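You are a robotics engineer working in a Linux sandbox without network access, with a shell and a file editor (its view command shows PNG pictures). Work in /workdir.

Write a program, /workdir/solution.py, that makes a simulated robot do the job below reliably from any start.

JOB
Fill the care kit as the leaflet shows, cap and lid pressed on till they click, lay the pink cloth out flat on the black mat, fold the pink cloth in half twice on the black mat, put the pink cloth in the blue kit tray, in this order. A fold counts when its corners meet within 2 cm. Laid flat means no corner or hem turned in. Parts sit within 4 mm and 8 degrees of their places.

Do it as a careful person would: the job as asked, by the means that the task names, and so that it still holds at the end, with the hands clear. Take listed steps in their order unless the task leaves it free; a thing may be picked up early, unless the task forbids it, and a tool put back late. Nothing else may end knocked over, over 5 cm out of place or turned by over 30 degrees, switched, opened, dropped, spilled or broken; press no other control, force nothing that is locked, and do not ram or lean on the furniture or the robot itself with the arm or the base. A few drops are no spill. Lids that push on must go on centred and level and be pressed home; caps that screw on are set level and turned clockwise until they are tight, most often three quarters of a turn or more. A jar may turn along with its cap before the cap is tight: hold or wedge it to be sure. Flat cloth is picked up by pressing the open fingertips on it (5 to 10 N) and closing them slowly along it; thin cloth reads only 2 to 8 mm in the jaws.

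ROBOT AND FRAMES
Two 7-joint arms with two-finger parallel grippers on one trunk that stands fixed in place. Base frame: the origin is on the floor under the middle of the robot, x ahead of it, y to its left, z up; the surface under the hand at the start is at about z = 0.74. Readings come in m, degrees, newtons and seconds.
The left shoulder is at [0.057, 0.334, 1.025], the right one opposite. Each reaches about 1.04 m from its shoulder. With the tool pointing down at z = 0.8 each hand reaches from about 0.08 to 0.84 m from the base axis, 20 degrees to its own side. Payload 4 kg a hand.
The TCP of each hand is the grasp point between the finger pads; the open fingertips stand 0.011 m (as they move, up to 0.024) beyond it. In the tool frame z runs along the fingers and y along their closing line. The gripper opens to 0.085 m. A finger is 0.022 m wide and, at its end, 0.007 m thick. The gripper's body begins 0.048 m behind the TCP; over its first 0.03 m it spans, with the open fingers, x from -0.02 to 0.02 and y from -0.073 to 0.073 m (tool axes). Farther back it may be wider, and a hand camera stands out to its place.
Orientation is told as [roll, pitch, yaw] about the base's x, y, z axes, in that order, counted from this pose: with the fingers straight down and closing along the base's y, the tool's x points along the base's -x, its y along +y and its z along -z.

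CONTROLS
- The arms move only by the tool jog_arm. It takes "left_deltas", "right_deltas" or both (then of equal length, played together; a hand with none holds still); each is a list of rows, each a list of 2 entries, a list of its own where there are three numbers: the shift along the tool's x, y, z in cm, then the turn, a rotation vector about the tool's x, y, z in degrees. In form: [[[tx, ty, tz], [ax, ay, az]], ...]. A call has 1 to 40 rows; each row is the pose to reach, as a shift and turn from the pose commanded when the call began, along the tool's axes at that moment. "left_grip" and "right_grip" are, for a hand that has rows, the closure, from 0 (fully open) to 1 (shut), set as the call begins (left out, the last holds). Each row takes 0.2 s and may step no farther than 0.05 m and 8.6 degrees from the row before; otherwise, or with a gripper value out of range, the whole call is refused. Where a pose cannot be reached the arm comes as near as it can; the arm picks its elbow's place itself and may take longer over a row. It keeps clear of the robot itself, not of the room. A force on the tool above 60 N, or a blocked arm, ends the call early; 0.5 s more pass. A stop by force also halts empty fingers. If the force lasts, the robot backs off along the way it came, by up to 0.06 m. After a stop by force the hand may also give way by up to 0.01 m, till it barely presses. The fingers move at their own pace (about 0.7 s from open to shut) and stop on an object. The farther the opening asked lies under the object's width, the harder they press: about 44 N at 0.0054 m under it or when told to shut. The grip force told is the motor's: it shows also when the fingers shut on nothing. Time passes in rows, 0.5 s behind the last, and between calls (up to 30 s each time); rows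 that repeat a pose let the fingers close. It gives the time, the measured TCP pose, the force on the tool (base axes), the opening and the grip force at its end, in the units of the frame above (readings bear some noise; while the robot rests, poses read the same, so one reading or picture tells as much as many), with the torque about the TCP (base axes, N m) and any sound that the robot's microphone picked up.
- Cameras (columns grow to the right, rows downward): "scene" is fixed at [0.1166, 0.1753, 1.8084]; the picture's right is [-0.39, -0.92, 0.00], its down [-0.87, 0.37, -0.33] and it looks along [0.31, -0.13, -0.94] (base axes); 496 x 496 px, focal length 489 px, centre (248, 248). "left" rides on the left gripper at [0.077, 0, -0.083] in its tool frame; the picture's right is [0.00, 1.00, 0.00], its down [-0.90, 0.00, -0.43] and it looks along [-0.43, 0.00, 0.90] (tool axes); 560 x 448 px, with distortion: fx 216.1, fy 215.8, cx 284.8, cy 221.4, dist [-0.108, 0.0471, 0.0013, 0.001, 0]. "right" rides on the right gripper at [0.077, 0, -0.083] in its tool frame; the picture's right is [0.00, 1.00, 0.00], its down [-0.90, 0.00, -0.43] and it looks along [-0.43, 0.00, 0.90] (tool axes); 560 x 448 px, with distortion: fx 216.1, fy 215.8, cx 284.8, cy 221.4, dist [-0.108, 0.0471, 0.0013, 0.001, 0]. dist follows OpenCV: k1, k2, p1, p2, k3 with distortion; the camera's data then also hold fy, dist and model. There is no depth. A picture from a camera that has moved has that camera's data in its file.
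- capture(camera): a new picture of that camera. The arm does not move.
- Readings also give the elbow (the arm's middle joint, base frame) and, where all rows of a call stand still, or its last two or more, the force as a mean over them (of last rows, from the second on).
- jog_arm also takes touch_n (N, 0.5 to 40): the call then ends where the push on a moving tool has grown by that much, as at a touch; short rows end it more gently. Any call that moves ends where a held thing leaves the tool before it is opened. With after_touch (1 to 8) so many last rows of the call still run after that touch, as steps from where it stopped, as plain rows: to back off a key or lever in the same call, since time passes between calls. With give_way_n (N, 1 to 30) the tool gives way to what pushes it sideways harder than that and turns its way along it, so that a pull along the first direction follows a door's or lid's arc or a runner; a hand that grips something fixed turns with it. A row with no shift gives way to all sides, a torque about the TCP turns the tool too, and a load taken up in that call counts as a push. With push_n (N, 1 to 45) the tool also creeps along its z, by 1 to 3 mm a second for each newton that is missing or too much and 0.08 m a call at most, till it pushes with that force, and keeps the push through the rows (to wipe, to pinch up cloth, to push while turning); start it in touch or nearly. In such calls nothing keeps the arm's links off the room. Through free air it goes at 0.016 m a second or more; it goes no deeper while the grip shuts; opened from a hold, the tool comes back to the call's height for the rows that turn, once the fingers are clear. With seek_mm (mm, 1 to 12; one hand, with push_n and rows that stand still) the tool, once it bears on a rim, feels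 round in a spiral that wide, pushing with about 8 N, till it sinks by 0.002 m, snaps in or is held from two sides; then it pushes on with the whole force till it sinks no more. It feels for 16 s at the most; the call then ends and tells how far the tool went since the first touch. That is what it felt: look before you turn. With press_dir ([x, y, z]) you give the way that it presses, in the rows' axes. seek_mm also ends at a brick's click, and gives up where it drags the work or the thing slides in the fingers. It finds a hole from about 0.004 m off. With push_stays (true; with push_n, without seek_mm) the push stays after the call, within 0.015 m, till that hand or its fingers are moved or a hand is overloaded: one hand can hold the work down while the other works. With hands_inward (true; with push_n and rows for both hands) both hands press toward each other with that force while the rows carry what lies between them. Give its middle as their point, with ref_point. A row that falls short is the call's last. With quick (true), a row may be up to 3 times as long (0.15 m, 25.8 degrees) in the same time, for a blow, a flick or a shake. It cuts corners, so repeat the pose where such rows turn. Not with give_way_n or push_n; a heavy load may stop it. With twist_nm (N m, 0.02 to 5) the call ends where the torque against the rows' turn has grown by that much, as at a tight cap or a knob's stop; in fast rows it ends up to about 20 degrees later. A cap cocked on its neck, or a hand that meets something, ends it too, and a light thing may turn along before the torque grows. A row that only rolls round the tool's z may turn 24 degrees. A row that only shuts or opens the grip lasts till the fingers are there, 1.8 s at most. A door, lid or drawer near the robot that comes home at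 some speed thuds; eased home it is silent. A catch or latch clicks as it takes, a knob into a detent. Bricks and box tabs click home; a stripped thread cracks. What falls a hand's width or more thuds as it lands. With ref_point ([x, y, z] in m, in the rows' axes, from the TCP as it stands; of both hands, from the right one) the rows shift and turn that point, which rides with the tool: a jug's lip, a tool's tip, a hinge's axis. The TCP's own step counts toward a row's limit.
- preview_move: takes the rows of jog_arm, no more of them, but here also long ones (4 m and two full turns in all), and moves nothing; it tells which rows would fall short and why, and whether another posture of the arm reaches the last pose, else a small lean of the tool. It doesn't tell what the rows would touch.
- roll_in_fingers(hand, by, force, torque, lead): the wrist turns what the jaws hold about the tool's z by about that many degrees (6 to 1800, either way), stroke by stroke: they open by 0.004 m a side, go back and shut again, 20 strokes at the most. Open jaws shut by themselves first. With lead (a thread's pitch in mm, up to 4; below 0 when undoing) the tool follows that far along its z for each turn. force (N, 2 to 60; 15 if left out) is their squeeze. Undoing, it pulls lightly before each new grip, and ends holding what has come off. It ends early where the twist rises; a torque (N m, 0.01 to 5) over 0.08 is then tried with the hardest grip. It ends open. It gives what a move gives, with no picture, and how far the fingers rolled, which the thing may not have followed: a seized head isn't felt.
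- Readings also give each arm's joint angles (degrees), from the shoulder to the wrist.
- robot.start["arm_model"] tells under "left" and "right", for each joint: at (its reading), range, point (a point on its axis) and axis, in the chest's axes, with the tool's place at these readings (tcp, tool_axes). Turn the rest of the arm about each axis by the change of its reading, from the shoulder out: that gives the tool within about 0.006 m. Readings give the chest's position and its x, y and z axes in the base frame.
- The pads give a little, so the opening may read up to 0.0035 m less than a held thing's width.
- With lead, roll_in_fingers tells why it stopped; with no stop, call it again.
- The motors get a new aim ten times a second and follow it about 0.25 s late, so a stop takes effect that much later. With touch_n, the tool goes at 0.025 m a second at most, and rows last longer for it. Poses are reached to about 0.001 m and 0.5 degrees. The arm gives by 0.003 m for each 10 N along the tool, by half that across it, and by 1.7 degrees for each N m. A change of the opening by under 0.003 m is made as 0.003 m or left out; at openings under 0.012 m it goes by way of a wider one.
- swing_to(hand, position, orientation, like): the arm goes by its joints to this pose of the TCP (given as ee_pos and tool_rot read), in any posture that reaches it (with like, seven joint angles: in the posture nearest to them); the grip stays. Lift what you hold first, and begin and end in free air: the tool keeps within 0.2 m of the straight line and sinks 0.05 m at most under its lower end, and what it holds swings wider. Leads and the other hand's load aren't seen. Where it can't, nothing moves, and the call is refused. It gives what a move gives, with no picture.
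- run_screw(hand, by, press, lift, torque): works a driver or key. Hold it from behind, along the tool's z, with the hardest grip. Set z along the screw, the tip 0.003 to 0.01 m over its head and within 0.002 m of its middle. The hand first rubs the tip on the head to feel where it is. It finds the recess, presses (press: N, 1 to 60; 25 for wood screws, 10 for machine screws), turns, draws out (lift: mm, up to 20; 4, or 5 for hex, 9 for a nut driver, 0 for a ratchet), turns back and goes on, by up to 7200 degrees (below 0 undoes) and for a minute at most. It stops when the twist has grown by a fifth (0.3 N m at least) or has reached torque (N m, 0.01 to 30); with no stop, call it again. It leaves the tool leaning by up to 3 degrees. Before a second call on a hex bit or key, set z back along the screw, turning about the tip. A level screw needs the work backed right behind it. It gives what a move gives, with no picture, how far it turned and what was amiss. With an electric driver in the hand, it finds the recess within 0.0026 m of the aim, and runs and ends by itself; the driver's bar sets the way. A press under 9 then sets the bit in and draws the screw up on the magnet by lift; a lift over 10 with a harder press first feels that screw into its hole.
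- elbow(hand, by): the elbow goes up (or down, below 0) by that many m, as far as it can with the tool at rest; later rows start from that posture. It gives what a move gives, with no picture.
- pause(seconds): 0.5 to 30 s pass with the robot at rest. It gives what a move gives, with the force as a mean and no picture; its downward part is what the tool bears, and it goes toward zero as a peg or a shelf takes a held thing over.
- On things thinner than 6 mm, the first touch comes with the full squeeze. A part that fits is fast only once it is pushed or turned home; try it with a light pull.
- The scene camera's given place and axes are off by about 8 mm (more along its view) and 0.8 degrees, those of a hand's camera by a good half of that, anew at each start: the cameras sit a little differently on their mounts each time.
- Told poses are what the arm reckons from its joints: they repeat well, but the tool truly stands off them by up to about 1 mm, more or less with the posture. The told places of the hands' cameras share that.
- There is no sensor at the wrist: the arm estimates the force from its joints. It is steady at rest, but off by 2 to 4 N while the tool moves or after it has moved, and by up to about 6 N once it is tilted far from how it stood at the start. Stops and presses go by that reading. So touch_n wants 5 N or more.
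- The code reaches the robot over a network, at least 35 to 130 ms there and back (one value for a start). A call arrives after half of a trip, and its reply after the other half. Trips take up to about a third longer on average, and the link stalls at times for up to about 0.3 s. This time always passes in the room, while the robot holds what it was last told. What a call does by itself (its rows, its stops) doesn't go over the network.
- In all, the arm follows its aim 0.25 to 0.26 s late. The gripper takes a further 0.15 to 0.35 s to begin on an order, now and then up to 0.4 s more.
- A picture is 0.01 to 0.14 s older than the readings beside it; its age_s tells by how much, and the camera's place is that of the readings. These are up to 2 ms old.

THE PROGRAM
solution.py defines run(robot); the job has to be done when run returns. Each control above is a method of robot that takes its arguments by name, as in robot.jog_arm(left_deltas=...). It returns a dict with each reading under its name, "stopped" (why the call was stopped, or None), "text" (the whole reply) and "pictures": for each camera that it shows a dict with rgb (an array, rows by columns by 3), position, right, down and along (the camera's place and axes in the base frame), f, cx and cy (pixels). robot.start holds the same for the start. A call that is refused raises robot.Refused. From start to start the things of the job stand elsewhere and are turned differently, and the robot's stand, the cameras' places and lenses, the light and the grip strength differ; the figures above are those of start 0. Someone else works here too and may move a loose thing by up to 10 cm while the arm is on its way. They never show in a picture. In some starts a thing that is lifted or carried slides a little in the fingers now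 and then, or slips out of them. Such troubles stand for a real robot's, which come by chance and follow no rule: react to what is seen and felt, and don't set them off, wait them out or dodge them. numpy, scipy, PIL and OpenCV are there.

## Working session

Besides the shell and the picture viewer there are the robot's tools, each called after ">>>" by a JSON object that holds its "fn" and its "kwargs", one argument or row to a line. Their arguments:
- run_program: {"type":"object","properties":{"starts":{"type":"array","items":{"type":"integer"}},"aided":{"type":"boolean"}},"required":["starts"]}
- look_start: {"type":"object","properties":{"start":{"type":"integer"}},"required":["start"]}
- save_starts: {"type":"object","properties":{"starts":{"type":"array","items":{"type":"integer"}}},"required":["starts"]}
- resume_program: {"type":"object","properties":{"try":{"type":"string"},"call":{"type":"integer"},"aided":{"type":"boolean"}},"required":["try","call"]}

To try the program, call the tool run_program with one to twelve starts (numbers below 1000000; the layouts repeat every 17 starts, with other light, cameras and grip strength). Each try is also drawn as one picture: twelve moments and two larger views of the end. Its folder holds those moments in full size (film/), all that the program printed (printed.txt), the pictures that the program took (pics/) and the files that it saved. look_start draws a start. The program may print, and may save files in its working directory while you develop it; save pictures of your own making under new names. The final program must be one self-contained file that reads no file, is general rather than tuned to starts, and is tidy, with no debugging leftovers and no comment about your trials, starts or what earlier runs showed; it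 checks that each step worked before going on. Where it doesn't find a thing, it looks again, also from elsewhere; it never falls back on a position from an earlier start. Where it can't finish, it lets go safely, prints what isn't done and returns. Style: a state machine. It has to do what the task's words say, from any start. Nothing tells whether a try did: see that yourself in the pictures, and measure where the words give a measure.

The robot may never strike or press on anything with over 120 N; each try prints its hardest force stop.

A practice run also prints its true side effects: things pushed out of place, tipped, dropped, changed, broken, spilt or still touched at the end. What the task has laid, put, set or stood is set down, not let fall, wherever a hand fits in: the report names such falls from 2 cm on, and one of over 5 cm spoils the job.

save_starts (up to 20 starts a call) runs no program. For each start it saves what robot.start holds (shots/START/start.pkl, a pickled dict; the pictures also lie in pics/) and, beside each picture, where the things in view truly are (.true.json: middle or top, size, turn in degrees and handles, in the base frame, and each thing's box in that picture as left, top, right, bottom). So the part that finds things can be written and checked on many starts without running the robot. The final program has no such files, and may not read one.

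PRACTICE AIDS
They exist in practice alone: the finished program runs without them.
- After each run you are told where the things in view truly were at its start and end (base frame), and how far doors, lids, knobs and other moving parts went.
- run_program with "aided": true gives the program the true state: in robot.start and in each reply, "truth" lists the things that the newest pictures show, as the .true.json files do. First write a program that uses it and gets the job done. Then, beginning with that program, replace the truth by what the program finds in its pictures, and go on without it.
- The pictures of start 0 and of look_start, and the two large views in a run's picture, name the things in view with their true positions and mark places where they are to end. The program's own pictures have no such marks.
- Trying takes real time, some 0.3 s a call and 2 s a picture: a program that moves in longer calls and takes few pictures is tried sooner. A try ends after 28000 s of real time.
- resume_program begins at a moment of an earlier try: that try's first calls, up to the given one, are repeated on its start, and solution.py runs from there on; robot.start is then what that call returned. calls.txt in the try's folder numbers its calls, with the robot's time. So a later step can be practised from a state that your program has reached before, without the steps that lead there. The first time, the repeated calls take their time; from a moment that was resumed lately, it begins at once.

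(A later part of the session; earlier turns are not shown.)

```bash
cd /workdir && ls && ls src dev && wc -l src/*.py && cat src/00_head.py src/10_hands.py
```

```text
__pycache__
dev
pics
runs
shots
solution.py
src
start0
v
dev:
base3.py
base5.py
base8.py
counter
exp1.py
exp10.py
exp2.py
exp3.py
exp4.py
exp5.py
exp6.py
exp7.py
exp8.py
exp9.py
lib0.py
lib1.py
look1.py
mk.sh
mm.py
mo.py
mont.py
off.py
spy.py
vis1.py
zoom.py

src:
00_head.py
10_hands.py
20_view.py
30_kitsee.py
50_job.py
   80 src/00_head.py
  160 src/10_hands.py
  137 src/20_view.py
  198 src/30_kitsee.py
  237 src/50_job.py
  812 total
"""Fills the care kit, then lays the pink cloth flat, folds it twice and puts it in the tray.

The job is a state machine (class Job). Every state looks before it acts and looks again
afterwards; what it sees decides which state comes next. Lengths are in m, angles in degrees.
"""
import itertools
import math
from dataclasses import dataclass, replace

import cv2
import numpy as np
from scipy.ndimage import distance_transform_edt, gaussian_filter1d, map_coordinates
from scipy.optimize import least_squares
from scipy.spatial.transform import Rotation

TABLE = 0.74
UP = np.array([0.0, 0.0, 1.0])
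SHOULDER = {'left': np.array([0.06, 0.33, 1.025]), 'right': np.array([0.06, -0.33, 1.025])}
CAMERA_ON_TOOL = np.array([0.077, 0.0, -0.083])
FULL_OPENING = 0.085


# ---------------------------------------------------------------------------- geometry

def norm(v):
    return np.linalg.norm(v, axis=-1)


def unit(v):
    return v / norm(v)[..., None]


def bearing(v):
    return math.degrees(math.atan2(v[1], v[0]))


def towards(angle):
    return np.array([math.cos(math.radians(angle)), math.sin(math.radians(angle)), 0.0])


def wrap(angle):
    return (angle + 180) % 360 - 180


def at(point, z):
    return np.array([point[0], point[1], z], float)


def spin(angle):
    c, s, _ = towards(angle)
    return np.array([[c, -s, 0], [s, c, 0], [0, 0, 1]])


def ring(count):
    """Level unit vectors all the way round."""
    return np.array([towards(360 * k / count) for k in range(count)])


def grid(half, step):
    """Level offsets that cover a square."""
    ticks = np.arange(-half, half + step / 2, step)
    return np.array([(x, y, 0.0) for x in ticks for y in ticks])


def ramp(value, zero, one):
    """0 at zero, 1 at one, a straight line between them."""
    return np.clip((value - zero) / (one - zero), 0, 1)


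@dataclass(frozen=True, eq=False)
class Place:
    """Where a flat thing lies and how it is turned."""
    origin: np.ndarray
    turn: float = 0.0

    def world(self, local):
        return self.origin + np.asarray(local) @ spin(self.turn).T

    def local(self, point):
        return (point - self.origin) @ spin(self.turn)


# ---------------------------------------------------------------------------- hands

class Interrupted(Exception):
    """A move did not get where it should: something was in the way, or left the fingers."""


class GiveUp(Exception):
    """The job cannot be finished."""


def tip_length(opening):
    """How far the fingertips stand beyond the grasp point."""
    return 0.0245 - 0.0135 * (opening / FULL_OPENING) ** 3


@dataclass(frozen=True, eq=False)
class Pose:
    """A hand's grasp point. Its camera stands out toward heading and the fingers close across that;
    pitch leans the fingers toward the heading, roll to the left of it."""
    point: np.ndarray
    heading: float = 0.0
    pitch: float = 0.0
    roll: float = 0.0

    @property
    def angles(self):
        return np.array([self.heading, self.pitch, self.roll])

    @property
    def axes(self):
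        turn = Rotation.from_euler('xyz', [self.roll, -self.pitch, self.heading], degrees=True)
        return turn.as_matrix() * [1, -1, -1]

    @property
    def tip(self):
        return self.point + self.axes[:, 2] * tip_length(0)

    def shifted(self, shift):
        return replace(self, point=self.point + shift)

    def at_least(self, z):
        return self.shifted(UP * max(0, z - self.point[2]))

    def holding(self, on_tool, point):
        """The same attitude, with the point on_tool (in the tool's axes) at point."""
        return replace(self, point=point - self.axes @ on_tool)

    def blend(self, other, share):
        return Pose(self.point + (other.point - self.point) * share,
                    *(self.angles + (other.angles - self.angles) * share))


def azimuth(hand, point):
    return bearing(point - SHOULDER[hand])


def reachable(hand, pose):
    wrist = norm(pose.point - 0.31 * pose.axes[:, 2] - SHOULDER[hand])
    return 0.28 < wrist < 0.712 and abs(pose.heading - azimuth(hand, pose.point)) <= 135


LEANS = sorted(itertools.product(range(-60, 61, 3), repeat=2), key=lambda lean: math.hypot(*lean))


def reaching(hand, on_tool, point, heading, pitch=0.0):
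    """The pose that has on_tool at point and leans no more than the arm needs."""
    poses = (Pose(point, heading, pitch + p, r).holding(on_tool, point) for p, r in LEANS)
    return next((pose for pose in poses if reachable(hand, pose)), Pose(point, heading, pitch).holding(on_tool, point))


class Hands:
    """Both arms, moved in base coordinates."""

    def __init__(self, robot):
        self.robot = robot
        self.reading = robot.start
        self.mounts = {hand: np.zeros(6) for hand in SHOULDER}
        self.pose = {hand: self.measured(hand) for hand in SHOULDER}  # as last commanded

    def measured(self, hand):
        point = np.array(self.reading[hand + '_ee_pos'], float)
        roll, pitch, yaw = self.reading[hand + '_tool_rot']
        ahead = azimuth(hand, point)
        return Pose(point, ahead + wrap(yaw + 180 - ahead), pitch, -roll)

    def track(self, hand, aim):
        """Keeps the commanded pose, and lets the readings slowly correct it."""
        now = self.measured(hand)
        close = norm(now.point - aim.point) < 0.002 and norm(now.angles - aim.angles) < 1.2
        self.pose[hand] = aim.blend(now, 0.2) if close else now

    def opening(self, hand):
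        return self.reading[hand + '_gripper_width']

    def look(self, hand):
        self.reading = self.robot.capture(camera=hand)
        now = self.measured(hand)
        return View(self.reading['pictures'][hand], now.point + now.axes @ CAMERA_ON_TOOL, self.mounts[hand])

    def heard_click(self):
        return any(word in self.reading['text'].partition('heard')[2] for word in ('snap', 'click'))

    def play(self, paths, opening=None, **options):
        """Runs a list of poses for each hand, one a row. Returns why it stopped early, or None."""
        for first in range(0, len(next(iter(paths.values()))), 40):
            call = {}
            for hand, path in paths.items():
                now = self.pose[hand]
                call[hand + '_deltas'] = [[((pose.point - now.point) @ now.axes * 100).tolist(),
                                           Rotation.from_matrix(now.axes.T @ pose.axes).as_rotvec(degrees=True).tolist()]
                                          for pose in path[first:first + 40]]
                if opening is not None:
                    call[hand + '_grip'] = float(np.clip(1 - opening / FULL_OPENING, 0, 1))
            self.reading = self.robot.jog_arm(**call, **options)
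            for hand, path in paths.items():
                aim = path[first:first + 40][-1]
                self.track(hand, aim)
                if self.reading['stopped'] or norm(self.pose[hand].point - aim.point) > 0.008 and 'push_n' not in options:
                    return self.reading['stopped'] or 'out of reach'
        return None

    def paths(self, ways, step):
        """Straight lines through each hand's waypoints, cut into rows that keep the hands in step."""
        ways = {hand: [self.pose[hand]] + (way if isinstance(way, list) else [way]) for hand, way in ways.items()}
        paths = {hand: [] for hand in ways}
        for k in range(1, len(next(iter(ways.values())))):
            rows = max(math.ceil(max(norm(way[k].point - way[k - 1].point) / step,
                                     norm(way[k].angles - way[k - 1].angles) / 7.2, 0.01)) for way in ways.values())
            for hand, way in ways.items():
                paths[hand] += [way[k - 1].blend(way[k], (row + 1) / rows) for row in range(rows)]
        return paths

    def move(self, step=0.04, opening=None, **ways):
        """Moves through free air; a hand is given a pose or a list of them."""
        paths = self.paths(ways, step)
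        stopped = self.play({hand: path + path[-1:] for hand, path in paths.items()}, opening)
        if stopped:
            raise Interrupted(stopped)

    def feel(self, hand, pose, force=6):
        """Moves slowly toward pose; tells whether the hand met something on the way."""
        return bool(self.play(self.paths({hand: pose}, 0.004), touch_n=force))

    def press(self, hand, force, rows, opening=None, **options):
        """Stands still and presses straight down."""
        now = self.pose[hand]
        return self.play({hand: [now] * rows}, opening, push_n=force, press_dir=(-UP @ now.axes).tolist(), **options)

    def set_opening(self, opening, *hands):
        self.play({hand: [self.pose[hand]] for hand in hands}, opening)

    def swing(self, hand, pose):
        """Goes to pose by the joints, elbow up and the wrist in the middle of its range."""
        sign, ahead = (1 if hand == 'right' else -1), azimuth(hand, pose.point)
        self.reading = self.robot.swing_to(
            hand=hand, position=pose.point.tolist(), orientation=[-pose.roll, pose.pitch, wrap(pose.heading + 180)],
            like=[sign * ahead, 0, 0, 105, 0, 55, sign * (pose.heading - ahead)])
        self.track(hand, pose)
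```

```bash
cd /workdir && cat src/20_view.py src/30_kitsee.py
```

```text
# ---------------------------------------------------------------------------- pictures

TABLE_COLOUR = np.array([77.0, 145.0, 123.0])
FINGER_ROW = 250  # the hand's own fingers show below this row
COLOURS = ('table', 'tray', 'grey', 'white', 'dark', 'red', 'orange', 'brown', 'yellow', 'green',
           'blue', 'purple')


def sort_colours(rgb):
    """How well each pixel fits each of COLOURS, with the green table as the white balance."""
    red, green, blue = np.moveaxis(rgb, -1, 0)
    table = rgb[(green > 1.4 * red) & (green > 0.98 * blue) & (green > 50)]
    gain = TABLE_COLOUR / np.median(table, 0) if len(table) > 500 else 1.0
    balanced = (cv2.GaussianBlur(rgb, (0, 0), 0.6) * gain / 255).astype(np.float32)
    hue, sat, value = np.moveaxis(cv2.cvtColor(balanced, cv2.COLOR_RGB2HSV), -1, 0)

    def tint(middle, half, least):
        return ramp(np.abs(wrap(hue - middle)), half + 8, half) * ramp(sat, least - 0.12, least)

    pale = ramp(sat, 0.36, 0.24)
    return np.stack([
        tint(161, 7, 0.33), tint(217, 10, 0.36), pale * ramp(value, 0.22, 0.32),
        pale * ramp(value, 0.36, 0.52), np.maximum(ramp(value, 0.2, 0.13), pale * ramp(value, 0.5, 0.4)),
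        tint(0, 9, 0.55), tint(33, 14, 0.3) * ramp(value, 0.4, 0.55), tint(27, 15, 0.42),
        tint(60, 12, 0.5), tint(134, 11, 0.5), tint(212, 10, 0.62), tint(270, 15, 0.28)], -1)


class View:
    """A hand camera's picture, taken from origin. mount (a turn and a shift) corrects the camera's place."""

    def __init__(self, picture, origin, mount):
        self.rgb = picture['rgb'].astype(np.float32)
        self.told_origin = origin
        self.told_axes = Rotation.from_matrix(
            np.array([picture['right'], picture['down'], picture['along']]).T).as_matrix()
        self.focal = np.array([picture['f'], picture.get('fy', picture['f'])])
        self.centre = np.array([picture['cx'], picture['cy']]) - 0.5
        self.dist = np.array(picture.get('dist', np.zeros(5)), float)
        self.remount(mount)
        self.colours = sort_colours(self.rgb)

    def remount(self, mount):
        self.axes = self.told_axes @ Rotation.from_rotvec(mount[:3]).as_matrix()
        self.origin = self.told_origin + self.told_axes @ mount[3:]

    def project(self, points):
        local = (points - self.origin) @ self.axes
        depth = np.maximum(local[..., 2], 1e-3)
        x, y = local[..., 0] / depth, local[..., 1] / depth
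        k1, k2, p1, p2, k3 = self.dist
        r2 = np.minimum(x * x + y * y, 6.0)
        gain = 1 + r2 * (k1 + r2 * (k2 + r2 * k3))
        bent = np.stack([x * gain + 2 * p1 * x * y + p2 * (r2 + 2 * x * x),
                         y * gain + 2 * p2 * x * y + p1 * (r2 + 2 * y * y)], -1)
        return bent * self.focal + self.centre

    def shows(self, points):
        u, v = np.moveaxis(self.project(points), -1, 0)
        return (u > 2) & (u < self.rgb.shape[1] - 3) & (v > 2) & (v < FINGER_ROW)

    def sample(self, image, points):
        pixels = np.moveaxis(self.project(points)[..., ::-1], -1, 0)
        return map_coordinates(image, pixels, order=1, mode='nearest')

    def colour_at(self, points, colour):
        """How well the points fit a colour, given by its name or by one number for each point."""
        u, v = np.moveaxis(np.rint(self.project(points)).astype(int), -1, 0)
        index = COLOURS.index(colour) if isinstance(colour, str) else colour
        return self.colours[v.clip(0, self.rgb.shape[0] - 1), u.clip(0, self.rgb.shape[1] - 1), index]

    def edges(self, image, points, normals, span):
        """For each point: how far along its normal the image rises most steeply, and by how much."""
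        step = 0.0002
        offsets = np.arange(-span - 0.002, span + 0.002, step)
        profile = self.sample(image, points[:, None] + offsets[:, None] * normals[:, None])
        slope = gaussian_filter1d(profile, 3.0, axis=1, order=1, mode='nearest')
        peak = slope[:, 10:-10].argmax(1) + 10
        before, top, after = (slope[np.arange(len(points)), peak + k] for k in (-1, 0, 1))
        fine = np.clip(0.5 * (before - after) / np.minimum(before - 2 * top + after, -1e-9), -1, 1)
        clear = (top >= before) & (top >= after) & self.shows(points)
        return offsets[peak] + step * fine, top * clear


@dataclass(frozen=True, eq=False)
class Outline:
    """Points on a thing's edges, in its own frame; the normals lead to where shade(rgb) is higher."""
    points: np.ndarray
    normals: np.ndarray
    shade: np.ndarray


def rectangle(low, high, z):
    """Points on a rectangle's sides, clear of its corners, and their outward normals."""
    points, normals = [], []
    for along, across in ((0, 1), (1, 0)):
        for side, sign in ((low, -1), (high, 1)):
            for t in np.linspace(low[along] + 0.015, high[along] - 0.015, 24):
                points.append(np.eye(3)[along] * t + np.eye(3)[across] * side[across] + UP * z)
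                normals.append(np.eye(3)[across] * sign)
    return np.array(points), np.array(normals)


def align(outline, place, views, mount=None):
    """Moves place till the outline lies on the edges in the views; corrects mount too if given.

    Returns the place, the mount and the share of the outline in view that found its edge.
    """
    def placed(x):
        return Place(at(x[:2], place.origin[2]), math.degrees(x[2]))

    def misfits(x):
        moved = placed(x).world(outline.points)
        found = [] if mount is None else [x[3:6] / 0.03, x[6:] / 0.02]
        for view, (keep, pixels, across) in zip(views, seen):
            if mount is not None:
                view.remount(x[3:])
            found.append(((view.project(moved[keep]) - pixels) * across).sum(1))
        return np.concatenate(found)

    x = np.r_[place.origin[:2], math.radians(place.turn), [] if mount is None else mount]
    for span in (0.014, 0.008, 0.004, 0.002, 0.002):
        points, normals = placed(x).world(outline.points), outline.normals @ spin(placed(x).turn).T
        seen = []
        for view in views:
            offsets, strength = view.edges(view.rgb @ outline.shade, points, normals, span)
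            keep = strength > 0.35
            edge = (points + offsets[:, None] * normals)[keep]
            pixels = view.project(edge)
            tangent = unit(view.project(edge + 0.001 * np.cross(UP, normals[keep])) - pixels)
            seen.append((keep, pixels, tangent[:, ::-1] * [1, -1]))
        if sum(keep.sum() for keep, _, _ in seen) < 30:
            return place, mount, 0.0
        x = least_squares(misfits, x, loss='cauchy', f_scale=150 * span, x_scale=0.001).x
    good = (np.abs(misfits(x)) < 0.8).sum() / sum(view.shows(points).sum() for view in views)
    return placed(x), x[3:], good


# ---------------------------------------------------------------------------- the kit

TRAY_FLOOR = TABLE + 0.004
BLOCK_TOP = TABLE + 0.020
TRAY_RIM = TABLE + 0.024
TRAY_HALF = np.array([0.1475, 0.1])
COMPARTMENT = np.array([0.0475, 0.0, 0.0])  # its middle, in the tray's frame
POCKETS = {  # x and y in the tray's frame, radius
    'tin': (-0.0783, -0.0637, 0.0225), 'blower': (-0.0783, 0.0001, 0.0197),
    'mist': (-0.0743, 0.0678, 0.0155), 'brush': (-0.1262, -0.0558, 0.0140),
    'swab': (-0.1243, 0.0081, 0.0100), 'dropper': (-0.1202, 0.0678, 0.0124)}
GREY_SHADE = np.array([1.0, 0.0, -0.65])  # high on the grey block, low on all that borders on it


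def tray_outline(empty):
    """The grey block's sides and the rims of its empty pockets."""
    points, normals = rectangle((-0.1475, -0.1), (-0.0525, 0.1), BLOCK_TOP - TABLE)
    points, normals = [points], [-normals]
    for x, y, radius in (POCKETS[name] for name in empty):
        points.append([x, y, BLOCK_TOP - TABLE] + radius * ring(36))
        normals.append(ring(36))
    return Outline(np.vstack(points), np.vstack(normals), GREY_SHADE)


def spot_tray(view):
    """A rough place of the tray: a big blue square with the grey block beside it."""
    cells = at(view.origin, TRAY_RIM - 0.004) + grid(0.5, 0.005)
    side = math.isqrt(len(cells))
    blue = view.shows(cells) & (view.colour_at(cells, 'tray') > 0.5)
    blue = cv2.morphologyEx(blue.reshape(side, side).astype(np.uint8), cv2.MORPH_OPEN, np.ones((7, 7)))
    count, labels, stats, _ = cv2.connectedComponentsWithStats(blue)
    if count < 2 or stats[1:, 4].max() * 0.005 ** 2 < 0.02:
        return None
    square = cells[labels.ravel() == 1 + stats[1:, 4].argmax()]
    middle, _, turn = cv2.minAreaRect(square[:, :2].astype(np.float32))
    places = [Place(at(middle, TABLE) - COMPARTMENT[0] * towards(a), wrap(a)) for a in turn + np.arange(4) * 90]
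    block = [-0.1, 0, BLOCK_TOP - TABLE] + grid(0.04, 0.01) * [1, 2, 0]
    return max(places, key=lambda place: view.colour_at(place.world(block), 'grey').mean()
               - view.colour_at(place.world(block), 'dark').mean())


class Part:
    """A round part. profile lists (height, radius, colour up to the next entry), in mm from its foot."""

    SLANTS = 36  # pictures of it are kept for this many slants of the line of sight

    def __init__(self, profile, hold, rim):
        self.hold = hold / 1000  # the fingertips' height over the foot
        self.rim_height, self.rim_radius = np.array(rim) / 1000  # its outline from straight above
        self.heights, self.radii = np.array([entry[:2] for entry in profile]).T / 1000
        self.bands = np.array([COLOURS.index(entry[2]) if entry[2] else -1 for entry in profile])
        self.height, self.radius = self.heights[-1], self.radii.max()
        self.width = 2 * np.interp(self.hold + np.arange(0, 0.03, 0.001), self.heights, self.radii, right=0).max()
        self.pixels, self.colours, self.weights = (
            np.array(column) for column in zip(*(self.draw(math.pi * k / self.SLANTS) for k in range(self.SLANTS + 1))))

    def draw(self, slant):
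        """The part seen from this slant: each pixel's place (sideways, up, toward the eye), colour and weight.
        Weights are positive on the part and negative around it."""
        tall, wide = math.hypot(self.height / 2, self.radius) + 0.007, self.radius + 0.007
        side, up, depth = np.meshgrid(np.arange(-wide, wide, 0.0025), np.arange(-tall, tall, 0.0025),
                                      np.arange(0.06, -0.06, -0.0005))
        z = self.height / 2 + up * math.sin(slant) + depth * math.cos(slant)
        out = np.hypot(side, depth * math.sin(slant) - up * math.cos(slant))
        solid = out < np.interp(z, self.heights, self.radii, left=-1, right=-1)
        z, depth = (np.take_along_axis(a, solid.argmax(-1)[..., None], -1)[..., 0] for a in (z, depth))
        colours = np.where(solid.any(-1), self.bands[np.searchsorted(self.heights, z) - 1], -1)
        gap, nearest = distance_transform_edt(colours < 0, return_indices=True)
        colours, depth = colours[tuple(nearest)], depth[tuple(nearest)]
        weights = np.zeros(gap.shape)
        for colour in set(self.bands) - {-1}:
            on, around = (colours == colour) & (gap == 0), (colours == colour) & (gap < 2.5) & ~solid.any(-1)
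            weights += math.sqrt(on.sum()) * (on / max(on.sum(), 1) - 0.7 * around / max(around.sum(), 1))
        pixels = np.stack([side[..., 0], up[..., 0], depth], -1).reshape(-1, 3)
        return pixels, colours.ravel(), weights.ravel() / max(weights[weights > 0].sum(), 1e-9)

    def likeness(self, views, middles, axis=UP):
        """For each of the middles: do the views show the part's colours there, and not around it?"""
        total, seen = np.zeros(len(middles)), np.zeros(len(middles))
        for view in views:
            sight = unit(view.origin - middles)
            side = unit(np.cross(axis, sight) + 1e-9)
            slant = np.rint(np.arccos(np.clip(sight @ axis, -1, 1)) / math.pi * self.SLANTS).astype(int)
            points = middles[:, None] + self.pixels[slant] @ np.stack([side, np.cross(sight, side), sight], 1)
            weights = self.weights[slant] * view.shows(points)
            total += (weights * view.colour_at(points, self.colours[slant])).sum(1)
            seen += np.maximum(weights, 0).sum(1)
        return total / np.maximum(seen, 1)

    def sharpen(self, views, middles, axis=UP):
        """The likeliest of the middles, made more exact, and its likeness."""
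        for finer in (grid(0.004, 0.002), grid(0.0014, 0.0007), np.zeros((1, 3))):
            likeness = self.likeness(views, middles, axis)
            middles = middles[likeness.argmax()] + finer
        return middles[0], likeness.max()

    def spot(self, views, feet):
        """Where among the feet the part most likely stands, with bare table round it, and its likeness there."""
        hint, seen = np.zeros(len(feet)), np.zeros(len(feet))
        for view, k in itertools.product(views, np.flatnonzero(self.bands >= 0)):
            band = feet + UP * self.heights[k:k + 2].mean()
            hint += view.colour_at(band, self.bands[k]) * view.shows(band) * (1 if self.bands[k] > DARK else 0.3)
            seen += view.shows(band)
        hint /= np.maximum(seen, 1)
        feet, hint = feet[hint.argsort()[-3000:]], np.sort(hint)[-3000:]
        round_it = feet[:, None] + ring(12) * (self.radius + 0.006)
        bare = np.max([view.colour_at(round_it, 'table') * view.shows(round_it) for view in views], 0).mean(1)
        best = (hint * ramp(bare, 0.3, 0.7)).argsort()[-250:]
        middle, likeness = self.sharpen(views, feet[best[bare[best] >= min(0.5, bare[best].max())]] + UP * self.height / 2)
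        return middle - UP * self.height / 2, likeness


DARK = COLOURS.index('dark')
PARTS = {
    'blower': Part([(0, 19, 'red'), (20, 19, 'red'), (35, 20.5, 'red'), (52, 16, 'red'), (62, 5, None),
                    (88, 2, None)], hold=24, rim=(38, 20.3)),
    'lid': Part([(0, 22.5, 'purple'), (11, 22.5, None)], hold=1.5, rim=(11, 22.5)),
    'mist': Part([(0, 15, 'blue'), (18, 15, None), (48, 15, 'blue'), (58, 15, 'blue'), (64, 9, 'white'),
                  (74, 9, 'white'), (75, 6.5, 'white'), (89, 6.5, None)], hold=36, rim=(58, 15)),
    'cap': Part([(0, 11.5, 'brown'), (27, 11, 'orange'), (28, 11, None)], hold=8, rim=(28, 11)),
    'tin': Part([(0, 22, None), (23, 22, None), (24, 20, 'white'), (30, 20, None)], hold=17.5, rim=(30, 20)),
    'brush': Part([(0, 13.5, 'yellow'), (35, 13.5, 'yellow'), (36, 11, 'dark'), (53, 14, 'dark'),
                   (60, 12, None)], hold=20, rim=(54, 14)),
    'swab': Part([(0, 9.5, 'green'), (20, 9.5, None), (44, 9.5, 'green'), (56, 9.5, 'white'),
                  (66, 9.5, None)], hold=36, rim=(66, 9.5)),
    'dropper': Part([(0, 12, 'brown'), (12, 12, None), (34, 12, 'brown'), (40, 12, 'brown'), (46, 7.5, 'dark'),
                     (56, 7.5, 'dark'), (57, 4.5, 'dark'), (68, 4.5, None)], hold=22, rim=(40, 12))}


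def centre_of_rings(view, guess, radius):
    """The point near guess round which the view, taken from straight above, shows the crispest rings."""
    offsets = np.arange(radius - 0.004, radius + 0.0025, 0.0004)[:, None, None] * ring(40)
    for steps in (grid(0.004, 0.0008), grid(0.0008, 0.0002), grid(0.0002, 0.00005)):
        centres = guess + steps
        rings = np.stack([view.sample(view.rgb[..., k], centres[:, None, None] + offsets) for k in range(3)], -1)
        slope = np.diff(np.sqrt(rings + 5), axis=1)
        slope /= np.sqrt(np.sqrt((slope ** 2).sum((1, 3), keepdims=True)) + 0.3)
        guess = centres[(slope.mean(2) ** 2).sum((1, 2)).argmax()]
    return guess


def hand_points(opening):
    """Points all over the fingers, the gripper's body and its camera, in the tool's axes."""
    gap, tip = opening / 2, tip_length(opening)
    boxes = [((-0.011, 0.011), (gap, gap + 0.008), (-0.016, tip)),
             ((-0.012, 0.012), (gap, gap + 0.018), (-0.026, -0.012)),
             ((-0.020, 0.020), (gap * 0.8, gap + 0.032), (-0.048, -0.026)),
             ((-0.020, 0.020), (0, 0.073), (-0.080, -0.048)),
             ((-0.040, 0.040), (0, 0.060), (-0.200, -0.080)),
             ((0.040, 0.100), (0, 0.030), (-0.120, -0.066))]
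    half = np.vstack([list(itertools.product(*(np.linspace(low, high, 2 + int((high - low) / 0.014))
                                               for low, high in box))) for box in boxes])
    return np.vstack([half, half * [1, -1, 1]])


def clearance(points, tray, standing):
    """How far the points stay from the tray and from the standing parts, a list of (part, foot)."""
    local = tray.local(points)
    beside = (np.abs(local[:, :2]) - TRAY_HALF).max(1)
    above = points[:, 2] - np.where(local[:, 0] > -0.056, TRAY_RIM, BLOCK_TOP)
    gaps = [np.maximum(beside, above * 8).min()]
    for part, foot in standing:
        offset = points - foot
        widest = np.maximum.accumulate(part.radii[::-1])[::-1]
        beside = norm(offset[:, :2]) - np.interp(offset[:, 2], part.heights, widest)
        gaps.append(np.maximum(beside, offset[:, 2] - part.height).min())
    return min(gaps)


def unseen_share(points, views):
    """The share of the points through which no view has seen the table or the tray."""
    free = [(view.colour_at(points, 'table') + view.colour_at(points, 'tray') > 0.4) & view.shows(points)
            for view in views]
    return 1 - np.any(free, 0).mean()


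def holding_pose(part, foot, heading, pitch):
    """The hand's pose when it holds the part that stands at foot."""
    lean = math.radians(abs(pitch))
    tips = foot + UP * (part.hold + 0.011 * math.sin(lean))
    pose = Pose(tips + UP * min(0.012, (part.height - tips[2] + foot[2]) / 2), heading, pitch)
    return pose.holding([0, 0, tip_length(part.width) - (pose.point - tips)[2] / math.cos(lean)], pose.point)


def best_pose(part, foot, pitch, spare, tray, standing, views=()):
    """(cost, pose): the hold at foot that leaves most room, with the fingers opened by spare."""
    body, ahead = hand_points(part.width + spare), azimuth('right', foot)
    options = [(math.inf, None)]
    for heading in ahead + np.arange(-125, 126, 10):
        pose = holding_pose(part, foot, heading, pitch)
        if reachable('right', pose) and reachable('right', pose.shifted(UP * 0.12)):
            points = pose.point + body @ pose.axes.T
            room = clearance(points, tray, standing)
            cost = 3 * ramp(room, 0.012, 0) + 3000 * max(0.001 - room, 0) + abs(heading - ahead) / 300
            options.append((cost + (10 * unseen_share(points, views) if views else 0), pose))
    return min(options, key=lambda option: option[0])
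```

```bash
cd /workdir && cat src/50_job.py dev/spy.py dev/mk.sh dev/off.py
```

```text
# ---------------------------------------------------------------------------- the job

KIT_ORDER = ('tin', 'blower', 'mist', 'lid', 'cap', 'brush', 'swab', 'dropper')  # the leaflet's steps
CLOSURES = {'lid': ('tin', 0.024), 'cap': ('mist', 0.066)}  # what it closes, and how high it sits on that
REST = {'left': Pose(np.array([0.5, 0.35, 1.05]), 0, 20), 'right': Pose(np.array([0.4, -0.4, 1.05]), 20, 20)}
OVER_PARTS = TABLE + 0.11  # nothing of the kit stands this high
FINGER_ROOM = 0.016


def lookout(hand, point, height, heading=0.0, pitch=0.0):
    """The pose that has the hand's camera straight above point."""
    return reaching(hand, CAMERA_ON_TOOL, at(point, TABLE + height), heading, pitch)


class Job:
    """Each state is a method that does one step and returns the next state."""

    def __init__(self, robot):
        self.hands = Hands(robot)
        self.tries = {}
        self.tray = None
        self.views = []  # the last survey of the loose parts
        self.loose = {}  # name: foot, of the parts on the table
        self.seated = {}  # name: foot in the tray's frame
        self.held = None  # (name, the hand's pose at the part's foot)

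    def run(self):
        state = self.get_ready
        while state:
            try:
                state = state()
            except Interrupted as reason:
                print('interrupted:', reason)
                self.count('recover', 12)
                state = self.recover

    def count(self, what, most):
        """Counts a try at something and gives up when there have been too many."""
        self.tries[what] = self.tries.get(what, 0) + 1
        if self.tries[what] > most:
            raise GiveUp(f'too many tries: {what}')
        return self.tries[what]

    def look_from(self, hand, pose):
        now = self.hands.pose[hand]
        self.hands.move(**{hand: [now.at_least(min(pose.point[2], OVER_PARTS + 0.03)), pose]})
        return self.hands.look(hand)

    # ---- finding the kit

    def get_ready(self):
        for hand in ('left', 'right'):
            self.hands.swing(hand, REST[hand])
        self.hands.set_opening(FULL_OPENING, 'left', 'right')
        return self.calibrate

    def empty_pockets(self):
        return [name for name in POCKETS if name not in self.seated]

    def find_tray(self):
        """Looks over the table from one spot after another till the tray shows."""
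        for spot in ((0.52, -0.2), (0.42, -0.05), (0.62, -0.3), (0.45, -0.4)):
            view = self.look_from('right', lookout('right', spot, 0.45, pitch=12))
            rough = spot_tray(view)
            if rough:
                self.tray, _, share = align(tray_outline(self.empty_pockets()), rough, [view])
                if share > 0.35:
                    return view
        raise GiveUp('the tray is nowhere to be seen')

    def calibrate(self):
        """Finds how the right camera sits on its hand, from views of the pockets from several sides."""
        self.count('calibrate', 3)
        views = [self.find_tray()]
        block = self.tray.world([-0.1, 0, 0])
        ahead = azimuth('right', block)
        for heading, height in ((0, 0.23), (90, 0.23), (0, 0.32), (-90, 0.23)):
            spot = block + 0.02 * towards(ahead + heading)
            views.append(self.look_from('right', lookout('right', spot, height, ahead + heading)))
        self.tray, mount, share = align(tray_outline(POCKETS), self.tray, views, self.hands.mounts['right'])
        if share < 0.75:
            return self.calibrate
        self.hands.mounts['right'] = mount
        return self.survey

    def survey(self):
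        """Finds the parts that are still on the table."""
        spots = [self.tray.origin + [x, y, 0] for x, y in ((-0.04, -0.1), (0.15, -0.12), (0.15, -0.34), (-0.04, -0.34))]
        self.views = [self.look_from('right', lookout('right', spot, 0.33, pitch=8)) for spot in spots]
        feet = self.tray.origin + [0.08, -0.15, 0] + grid(0.36, 0.004)
        feet = feet[(np.abs(self.tray.local(feet)[:, :2]) > TRAY_HALF + 0.005).any(1)]
        self.loose = {}
        for name, part in PARTS.items():
            if name not in self.seated:
                foot, likeness = part.spot(self.views, feet)
                if likeness > 0.35:
                    self.loose[name] = foot
                    feet = feet[norm(feet - foot) > part.radius + 0.006]
        return self.pick

    # ---- filling the kit

    def seat_of(self, name):
        """Where the part's foot belongs."""
        if name in CLOSURES:
            under, height = CLOSURES[name]
            return self.tray.world(self.seated[under]) + UP * height
        return at(self.tray.world(POCKETS[name]), TRAY_FLOOR)

    def standing(self, *but):
        feet = {**self.loose, **{name: self.tray.world(foot) for name, foot in self.seated.items()}}
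        return [(PARTS[name], foot) for name, foot in feet.items() if name not in but]

    def setting_pose(self, name, pitch):
        under = CLOSURES.get(name, (name,))[0]
        return best_pose(PARTS[name], self.seat_of(name), pitch, 0.008, self.tray, self.standing(name, under))

    def picking_pose(self, name):
        """The hold that leaves most room, both where the part stands and where it goes."""
        best = (math.inf, None)
        for pitch in sorted(range(-36, 37, 4), key=abs):
            if abs(pitch) / 6 < best[0]:
                cost, pose = best_pose(PARTS[name], self.loose[name], pitch, FINGER_ROOM, self.tray,
                                       self.standing(name), self.views)
                if pose:
                    cost += abs(pitch) / 6 + self.setting_pose(name, pitch)[0]
                    best = min(best, (cost, pose), key=lambda option: option[0])
        if best[1] is None:
            raise GiveUp(f'the {name} is out of reach')
        return best[1]

    def look_down_on(self, point, pose, hanging=0.025):
        """A view from straight above point, with the hand turned as in pose and its load over all parts."""
        above = pose.holding(CAMERA_ON_TOOL, point).at_least(OVER_PARTS + hanging)
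        if not reachable('right', above):
            above = lookout('right', point, 0.22 + hanging, 0.5 * pose.heading + 0.5 * azimuth('right', point))
        now = self.hands.pose['right']
        self.hands.move(right=[now.at_least(OVER_PARTS + hanging), above])
        return self.hands.look('right')

    def measure(self, name, foot, pose):
        """The exact foot of the part that stands near the given one."""
        part = PARTS[name]
        view = self.look_down_on(foot, pose)
        middle, _ = part.sharpen([view], foot + UP * part.height / 2 + grid(0.004, 0.004))
        return at(centre_of_rings(view, at(middle, foot[2] + part.rim_height), part.rim_radius), foot[2])

    def stands_at(self, name, foot):
        """Does the hand's camera, from where it is, see the part standing at foot?"""
        part = PARTS[name]
        middle = foot + UP * part.height / 2
        seen, likeness = part.sharpen([self.hands.look('right')], middle + grid(0.012, 0.004))
        return likeness > 0.25 and norm(seen - middle) < 0.005

    def pick(self):
        name = next((name for name in KIT_ORDER if name not in self.seated), None)
        if name is None:
            return None
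        self.count(name, 6)
        if name not in self.loose:
            return self.survey
        part, pose = PARTS[name], self.picking_pose(name)
        foot = self.loose[name] = self.measure(name, self.loose[name], pose)
        pose = holding_pose(part, foot, pose.heading, pose.pitch)
        self.hands.move(right=pose.at_least(OVER_PARTS + 0.025), opening=part.width + FINGER_ROOM)
        if not self.stands_at(name, foot):
            return self.survey
        if self.hands.feel('right', pose, 8):
            raise Interrupted('the fingers met something')
        self.hands.set_opening(part.width - 0.011, 'right')
        if not -0.009 < self.hands.opening('right') - part.width < 0.003:
            raise Interrupted('the fingers are empty')
        self.held = name, pose.shifted(-foot)
        del self.loose[name]
        return self.carry

    def carry(self):
        name, hold = self.held
        part = PARTS[name]
        pose = self.setting_pose(name, hold.pitch)[1]
        view = self.look_down_on(self.seat_of(name), pose, hold.point[2])
        tray, _, share = align(tray_outline(self.empty_pockets()), self.tray, [view])
        if share < 0.35:
            self.find_tray()
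            return self.carry
        self.tray = tray
        seat = self.seat_of(name)
        if name in CLOSURES:
            under = PARTS[CLOSURES[name][0]]
            rim = centre_of_rings(view, at(seat, TRAY_FLOOR + under.rim_height), under.rim_radius)
            entry = TRAY_FLOOR + under.height
        else:
            rim = centre_of_rings(view, at(seat, BLOCK_TOP), POCKETS[name][2])
            entry = BLOCK_TOP
        self.goal = holding_pose(part, at(rim, seat[2]), pose.heading, hold.pitch)
        self.hands.move(right=[self.goal.at_least(OVER_PARTS + hold.point[2]),
                               self.goal.shifted(UP * (entry - seat[2] + 0.02))])
        return self.press_on if name in CLOSURES else self.insert

    def short_of_goal(self):
        return self.hands.measured('right').point[2] - self.goal.point[2]

    def insert(self):
        self.hands.feel('right', self.goal.shifted(-UP * 0.004))
        if self.short_of_goal() > 0.003:
            self.hands.press('right', 12, 3, seek_mm=4)
        return self.let_go

    def press_on(self):
        self.hands.feel('right', self.goal.shifted(-UP * 0.004))
        for force in (20, 30):
            if not self.hands.heard_click():
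                self.hands.press('right', force, 6)
        return self.let_go

    def let_go(self):
        name, _ = self.held
        self.hands.set_opening(PARTS[name].width + 0.008, 'right')
        self.held = None
        self.hands.move(right=self.hands.pose['right'].at_least(OVER_PARTS + 0.035))
        self.stands_at(name, self.seat_of(name))
        self.seated[name] = self.tray.local(self.seat_of(name))
        return self.pick

    def recover(self):
        self.held = None
        self.hands.set_opening(min(FULL_OPENING, self.hands.opening('right') + 0.015), 'right')
        return self.survey


def run(robot):
    try:
        Job(robot).run()
    except GiveUp as reason:
        print('Not done:', reason)


# ---- development wrapper
import builtins, time as _time, pickle as _pickle
_log = open('log.txt', 'a', buffering=1)
def print(*a): builtins.print(*a, file=_log)
_NAMES = dict(tin='silver polish tin', blower='red dust blower', mist='blue mist bottle', lid='purple tin lid', cap='orange pump cap', brush='yellow port brush', swab='green swab tube', dropper='brown dropper bottle', tray='blue kit tray', cloth='pink cloth', mat='black mat')
def _r(v, k=1000, n=1): return (np.asarray(v, float) * k).round(n).tolist()
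class Spy:
    def __init__(s, r):
        s.r = r; s.start = r.start; s.Refused = r.Refused; s.n = 0; s.truth = {}; s.t0 = _time.time(); s.take(r.start); s.last = r.start; s.job = None
    def take(s, out):
        s.truth.update({t['name']: t for t in out.get('truth', [])})
    def T(s, n): return s.truth.get(_NAMES[n])
    def __getattr__(s, name):
        def call(**kw):
            out = getattr(s.r, name)(**kw); s.n += 1; s.take(out)
            if name != 'capture': s.last = out
            notes = ' '.join(l for l in out['text'].split('\n') if not l.startswith(('left_', 'right_', 'time_s', 'chest', 'left joints', 'right joints', 'truth')))
            if name == 'capture':
                h = kw['camera']; print(f'  #{s.n} capture {h}')
                s.job.hands.reading = out; q = s.job.hands.measured(h); _pickle.dump((out['pictures'][h], q.point + q.axes @ CAMERA_ON_TOOL, s.job.hands.mounts.get(h), out.get('truth')), open(f'cap_{s.n:03d}.pkl', 'wb'))
            else:
                hs = [h for h in ('left', 'right') if h + '_deltas' in kw or kw.get('hand') == h]
                opts = {k: (round(v, 2) if isinstance(v, float) else v) for k, v in kw.items() if not k.endswith('deltas') and k not in ('press_dir', 'position', 'orientation', 'like')}
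                print(f'  #{s.n} t={out["time_s"]}', opts, *[f"{h[0]} {_r(out[h+'_ee_pos'])} {out[h+'_tool_rot']} F={out[h+'_force']} w={out[h+'_gripper_width']*1000:.1f}/{out[h+'_gripper_force']}" for h in hs], notes[:260])
                if s.job.held and s.T(s.job.held[0]): t = s.T(s.job.held[0]); print('      inhand', s.job.held[0], _r(np.array(t['centre']) - out['right_ee_pos'], n=0), t['tilt'])
            return out
        return call
def _trace(cls, name, show=None):
    f = getattr(cls, name)
    def g(self, *a, **k):
        if show is None: print(f'STATE {name} t={SPY.last["time_s"]} wall={_time.time()-SPY.t0:.0f}')
        out = f(self, *a, **k)
        if show: print('   ', name, show(self, out, *a))
        return out
    g.__name__ = name
    setattr(cls, name, g)
def _tracef(name, show):
    f = globals()[name]
    def g(*a, **k):
        out = f(*a, **k); print('   ', name, show(out, *a)); return out
    globals()[name] = g
def _err(n, p):
    t = SPY.T(n)
    return f'{n} {_r(p)}' + (f' err {_r((np.array(p) - t["centre"])[:2])} z {t["foot_top_z"]} tilt {t["tilt"]}' if t else '')
_PN = {id(p): n for n, p in PARTS.items()}
_HELP = {'run', 'count', 'look_from', 'empty_pockets', 'seat_of', 'standing', 'setting_pose', 'look_down_on', 'short_of_goal', 'measure', 'picking_pose', '__init__'}
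for _n in [n for n, f in vars(Job).items() if callable(f) and n not in _HELP and f.__code__.co_argcount == 1]: _trace(Job, _n)
_trace(Job, 'measure', lambda s, o, n, *a: None if o is None else _err(n, o))
_trace(Job, 'picking_pose', lambda s, o, n: (n, o.angles.round()))
_trace(Part, 'sharpen', lambda s, o, *a: (_err(_PN[id(s)], o[0]), round(o[1], 2)))
_tracef('align', lambda o, *a: (_r(o[0].origin[:2]), round(o[0].turn, 2), None if o[1] is None else _r(o[1]), round(o[2], 2)))
_tracef('centre_of_rings', lambda o, v, g, *a: (_r(o), 'moved', _r((o - g)[:2])))
_init = Job.__init__
def _init2(self, robot): _init(self, robot); robot.job = self
Job.__init__ = _init2
_run = run
def run(robot):
    global SPY
    SPY = Spy(robot)
    _run(SPY)
    builtins.print('seated', list(SPY.job.seated), SPY.job.tries)
#!/bin/bash
# mk.sh [extra dev files]: build solution.py with the development wrapper
cd /workdir; cat src/*.py dev/spy.py "$@" > solution.py; python3 -m py_compile solution.py
import glob, json, pickle, os, sys, time
_src = ''.join(open(f).read() for f in sorted(glob.glob('/workdir/src/*.py')))
exec(compile(_src, '/workdir/v/built.py', 'exec')); open('/workdir/v/built.py', 'w').write(_src)
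def load(run, tag):
    f = glob.glob(f'/workdir/runs/{run}/cap_*_{tag}.pkl')
    return pickle.load(open(f[0], 'rb')) if f else (None, None)
def sheet(L, cols, name='/workdir/v/m.png'):
    L = [np.clip(x, 0, 255).astype(np.uint8) for x in L]
    L = [np.dstack([x] * 3) if x.ndim == 2 else x for x in L]
    while len(L) % cols: L.append(np.zeros_like(L[0]))
    cv2.imwrite(name, np.vstack([np.hstack(L[i:i + cols]) for i in range(0, len(L), cols)])[:, :, ::-1])
NAMES = dict(tin='silver polish tin', blower='red dust blower', mist='blue mist bottle', lid='purple tin lid', cap='orange pump cap', brush='yellow port brush', swab='green swab tube', dropper='brown dropper bottle')
```

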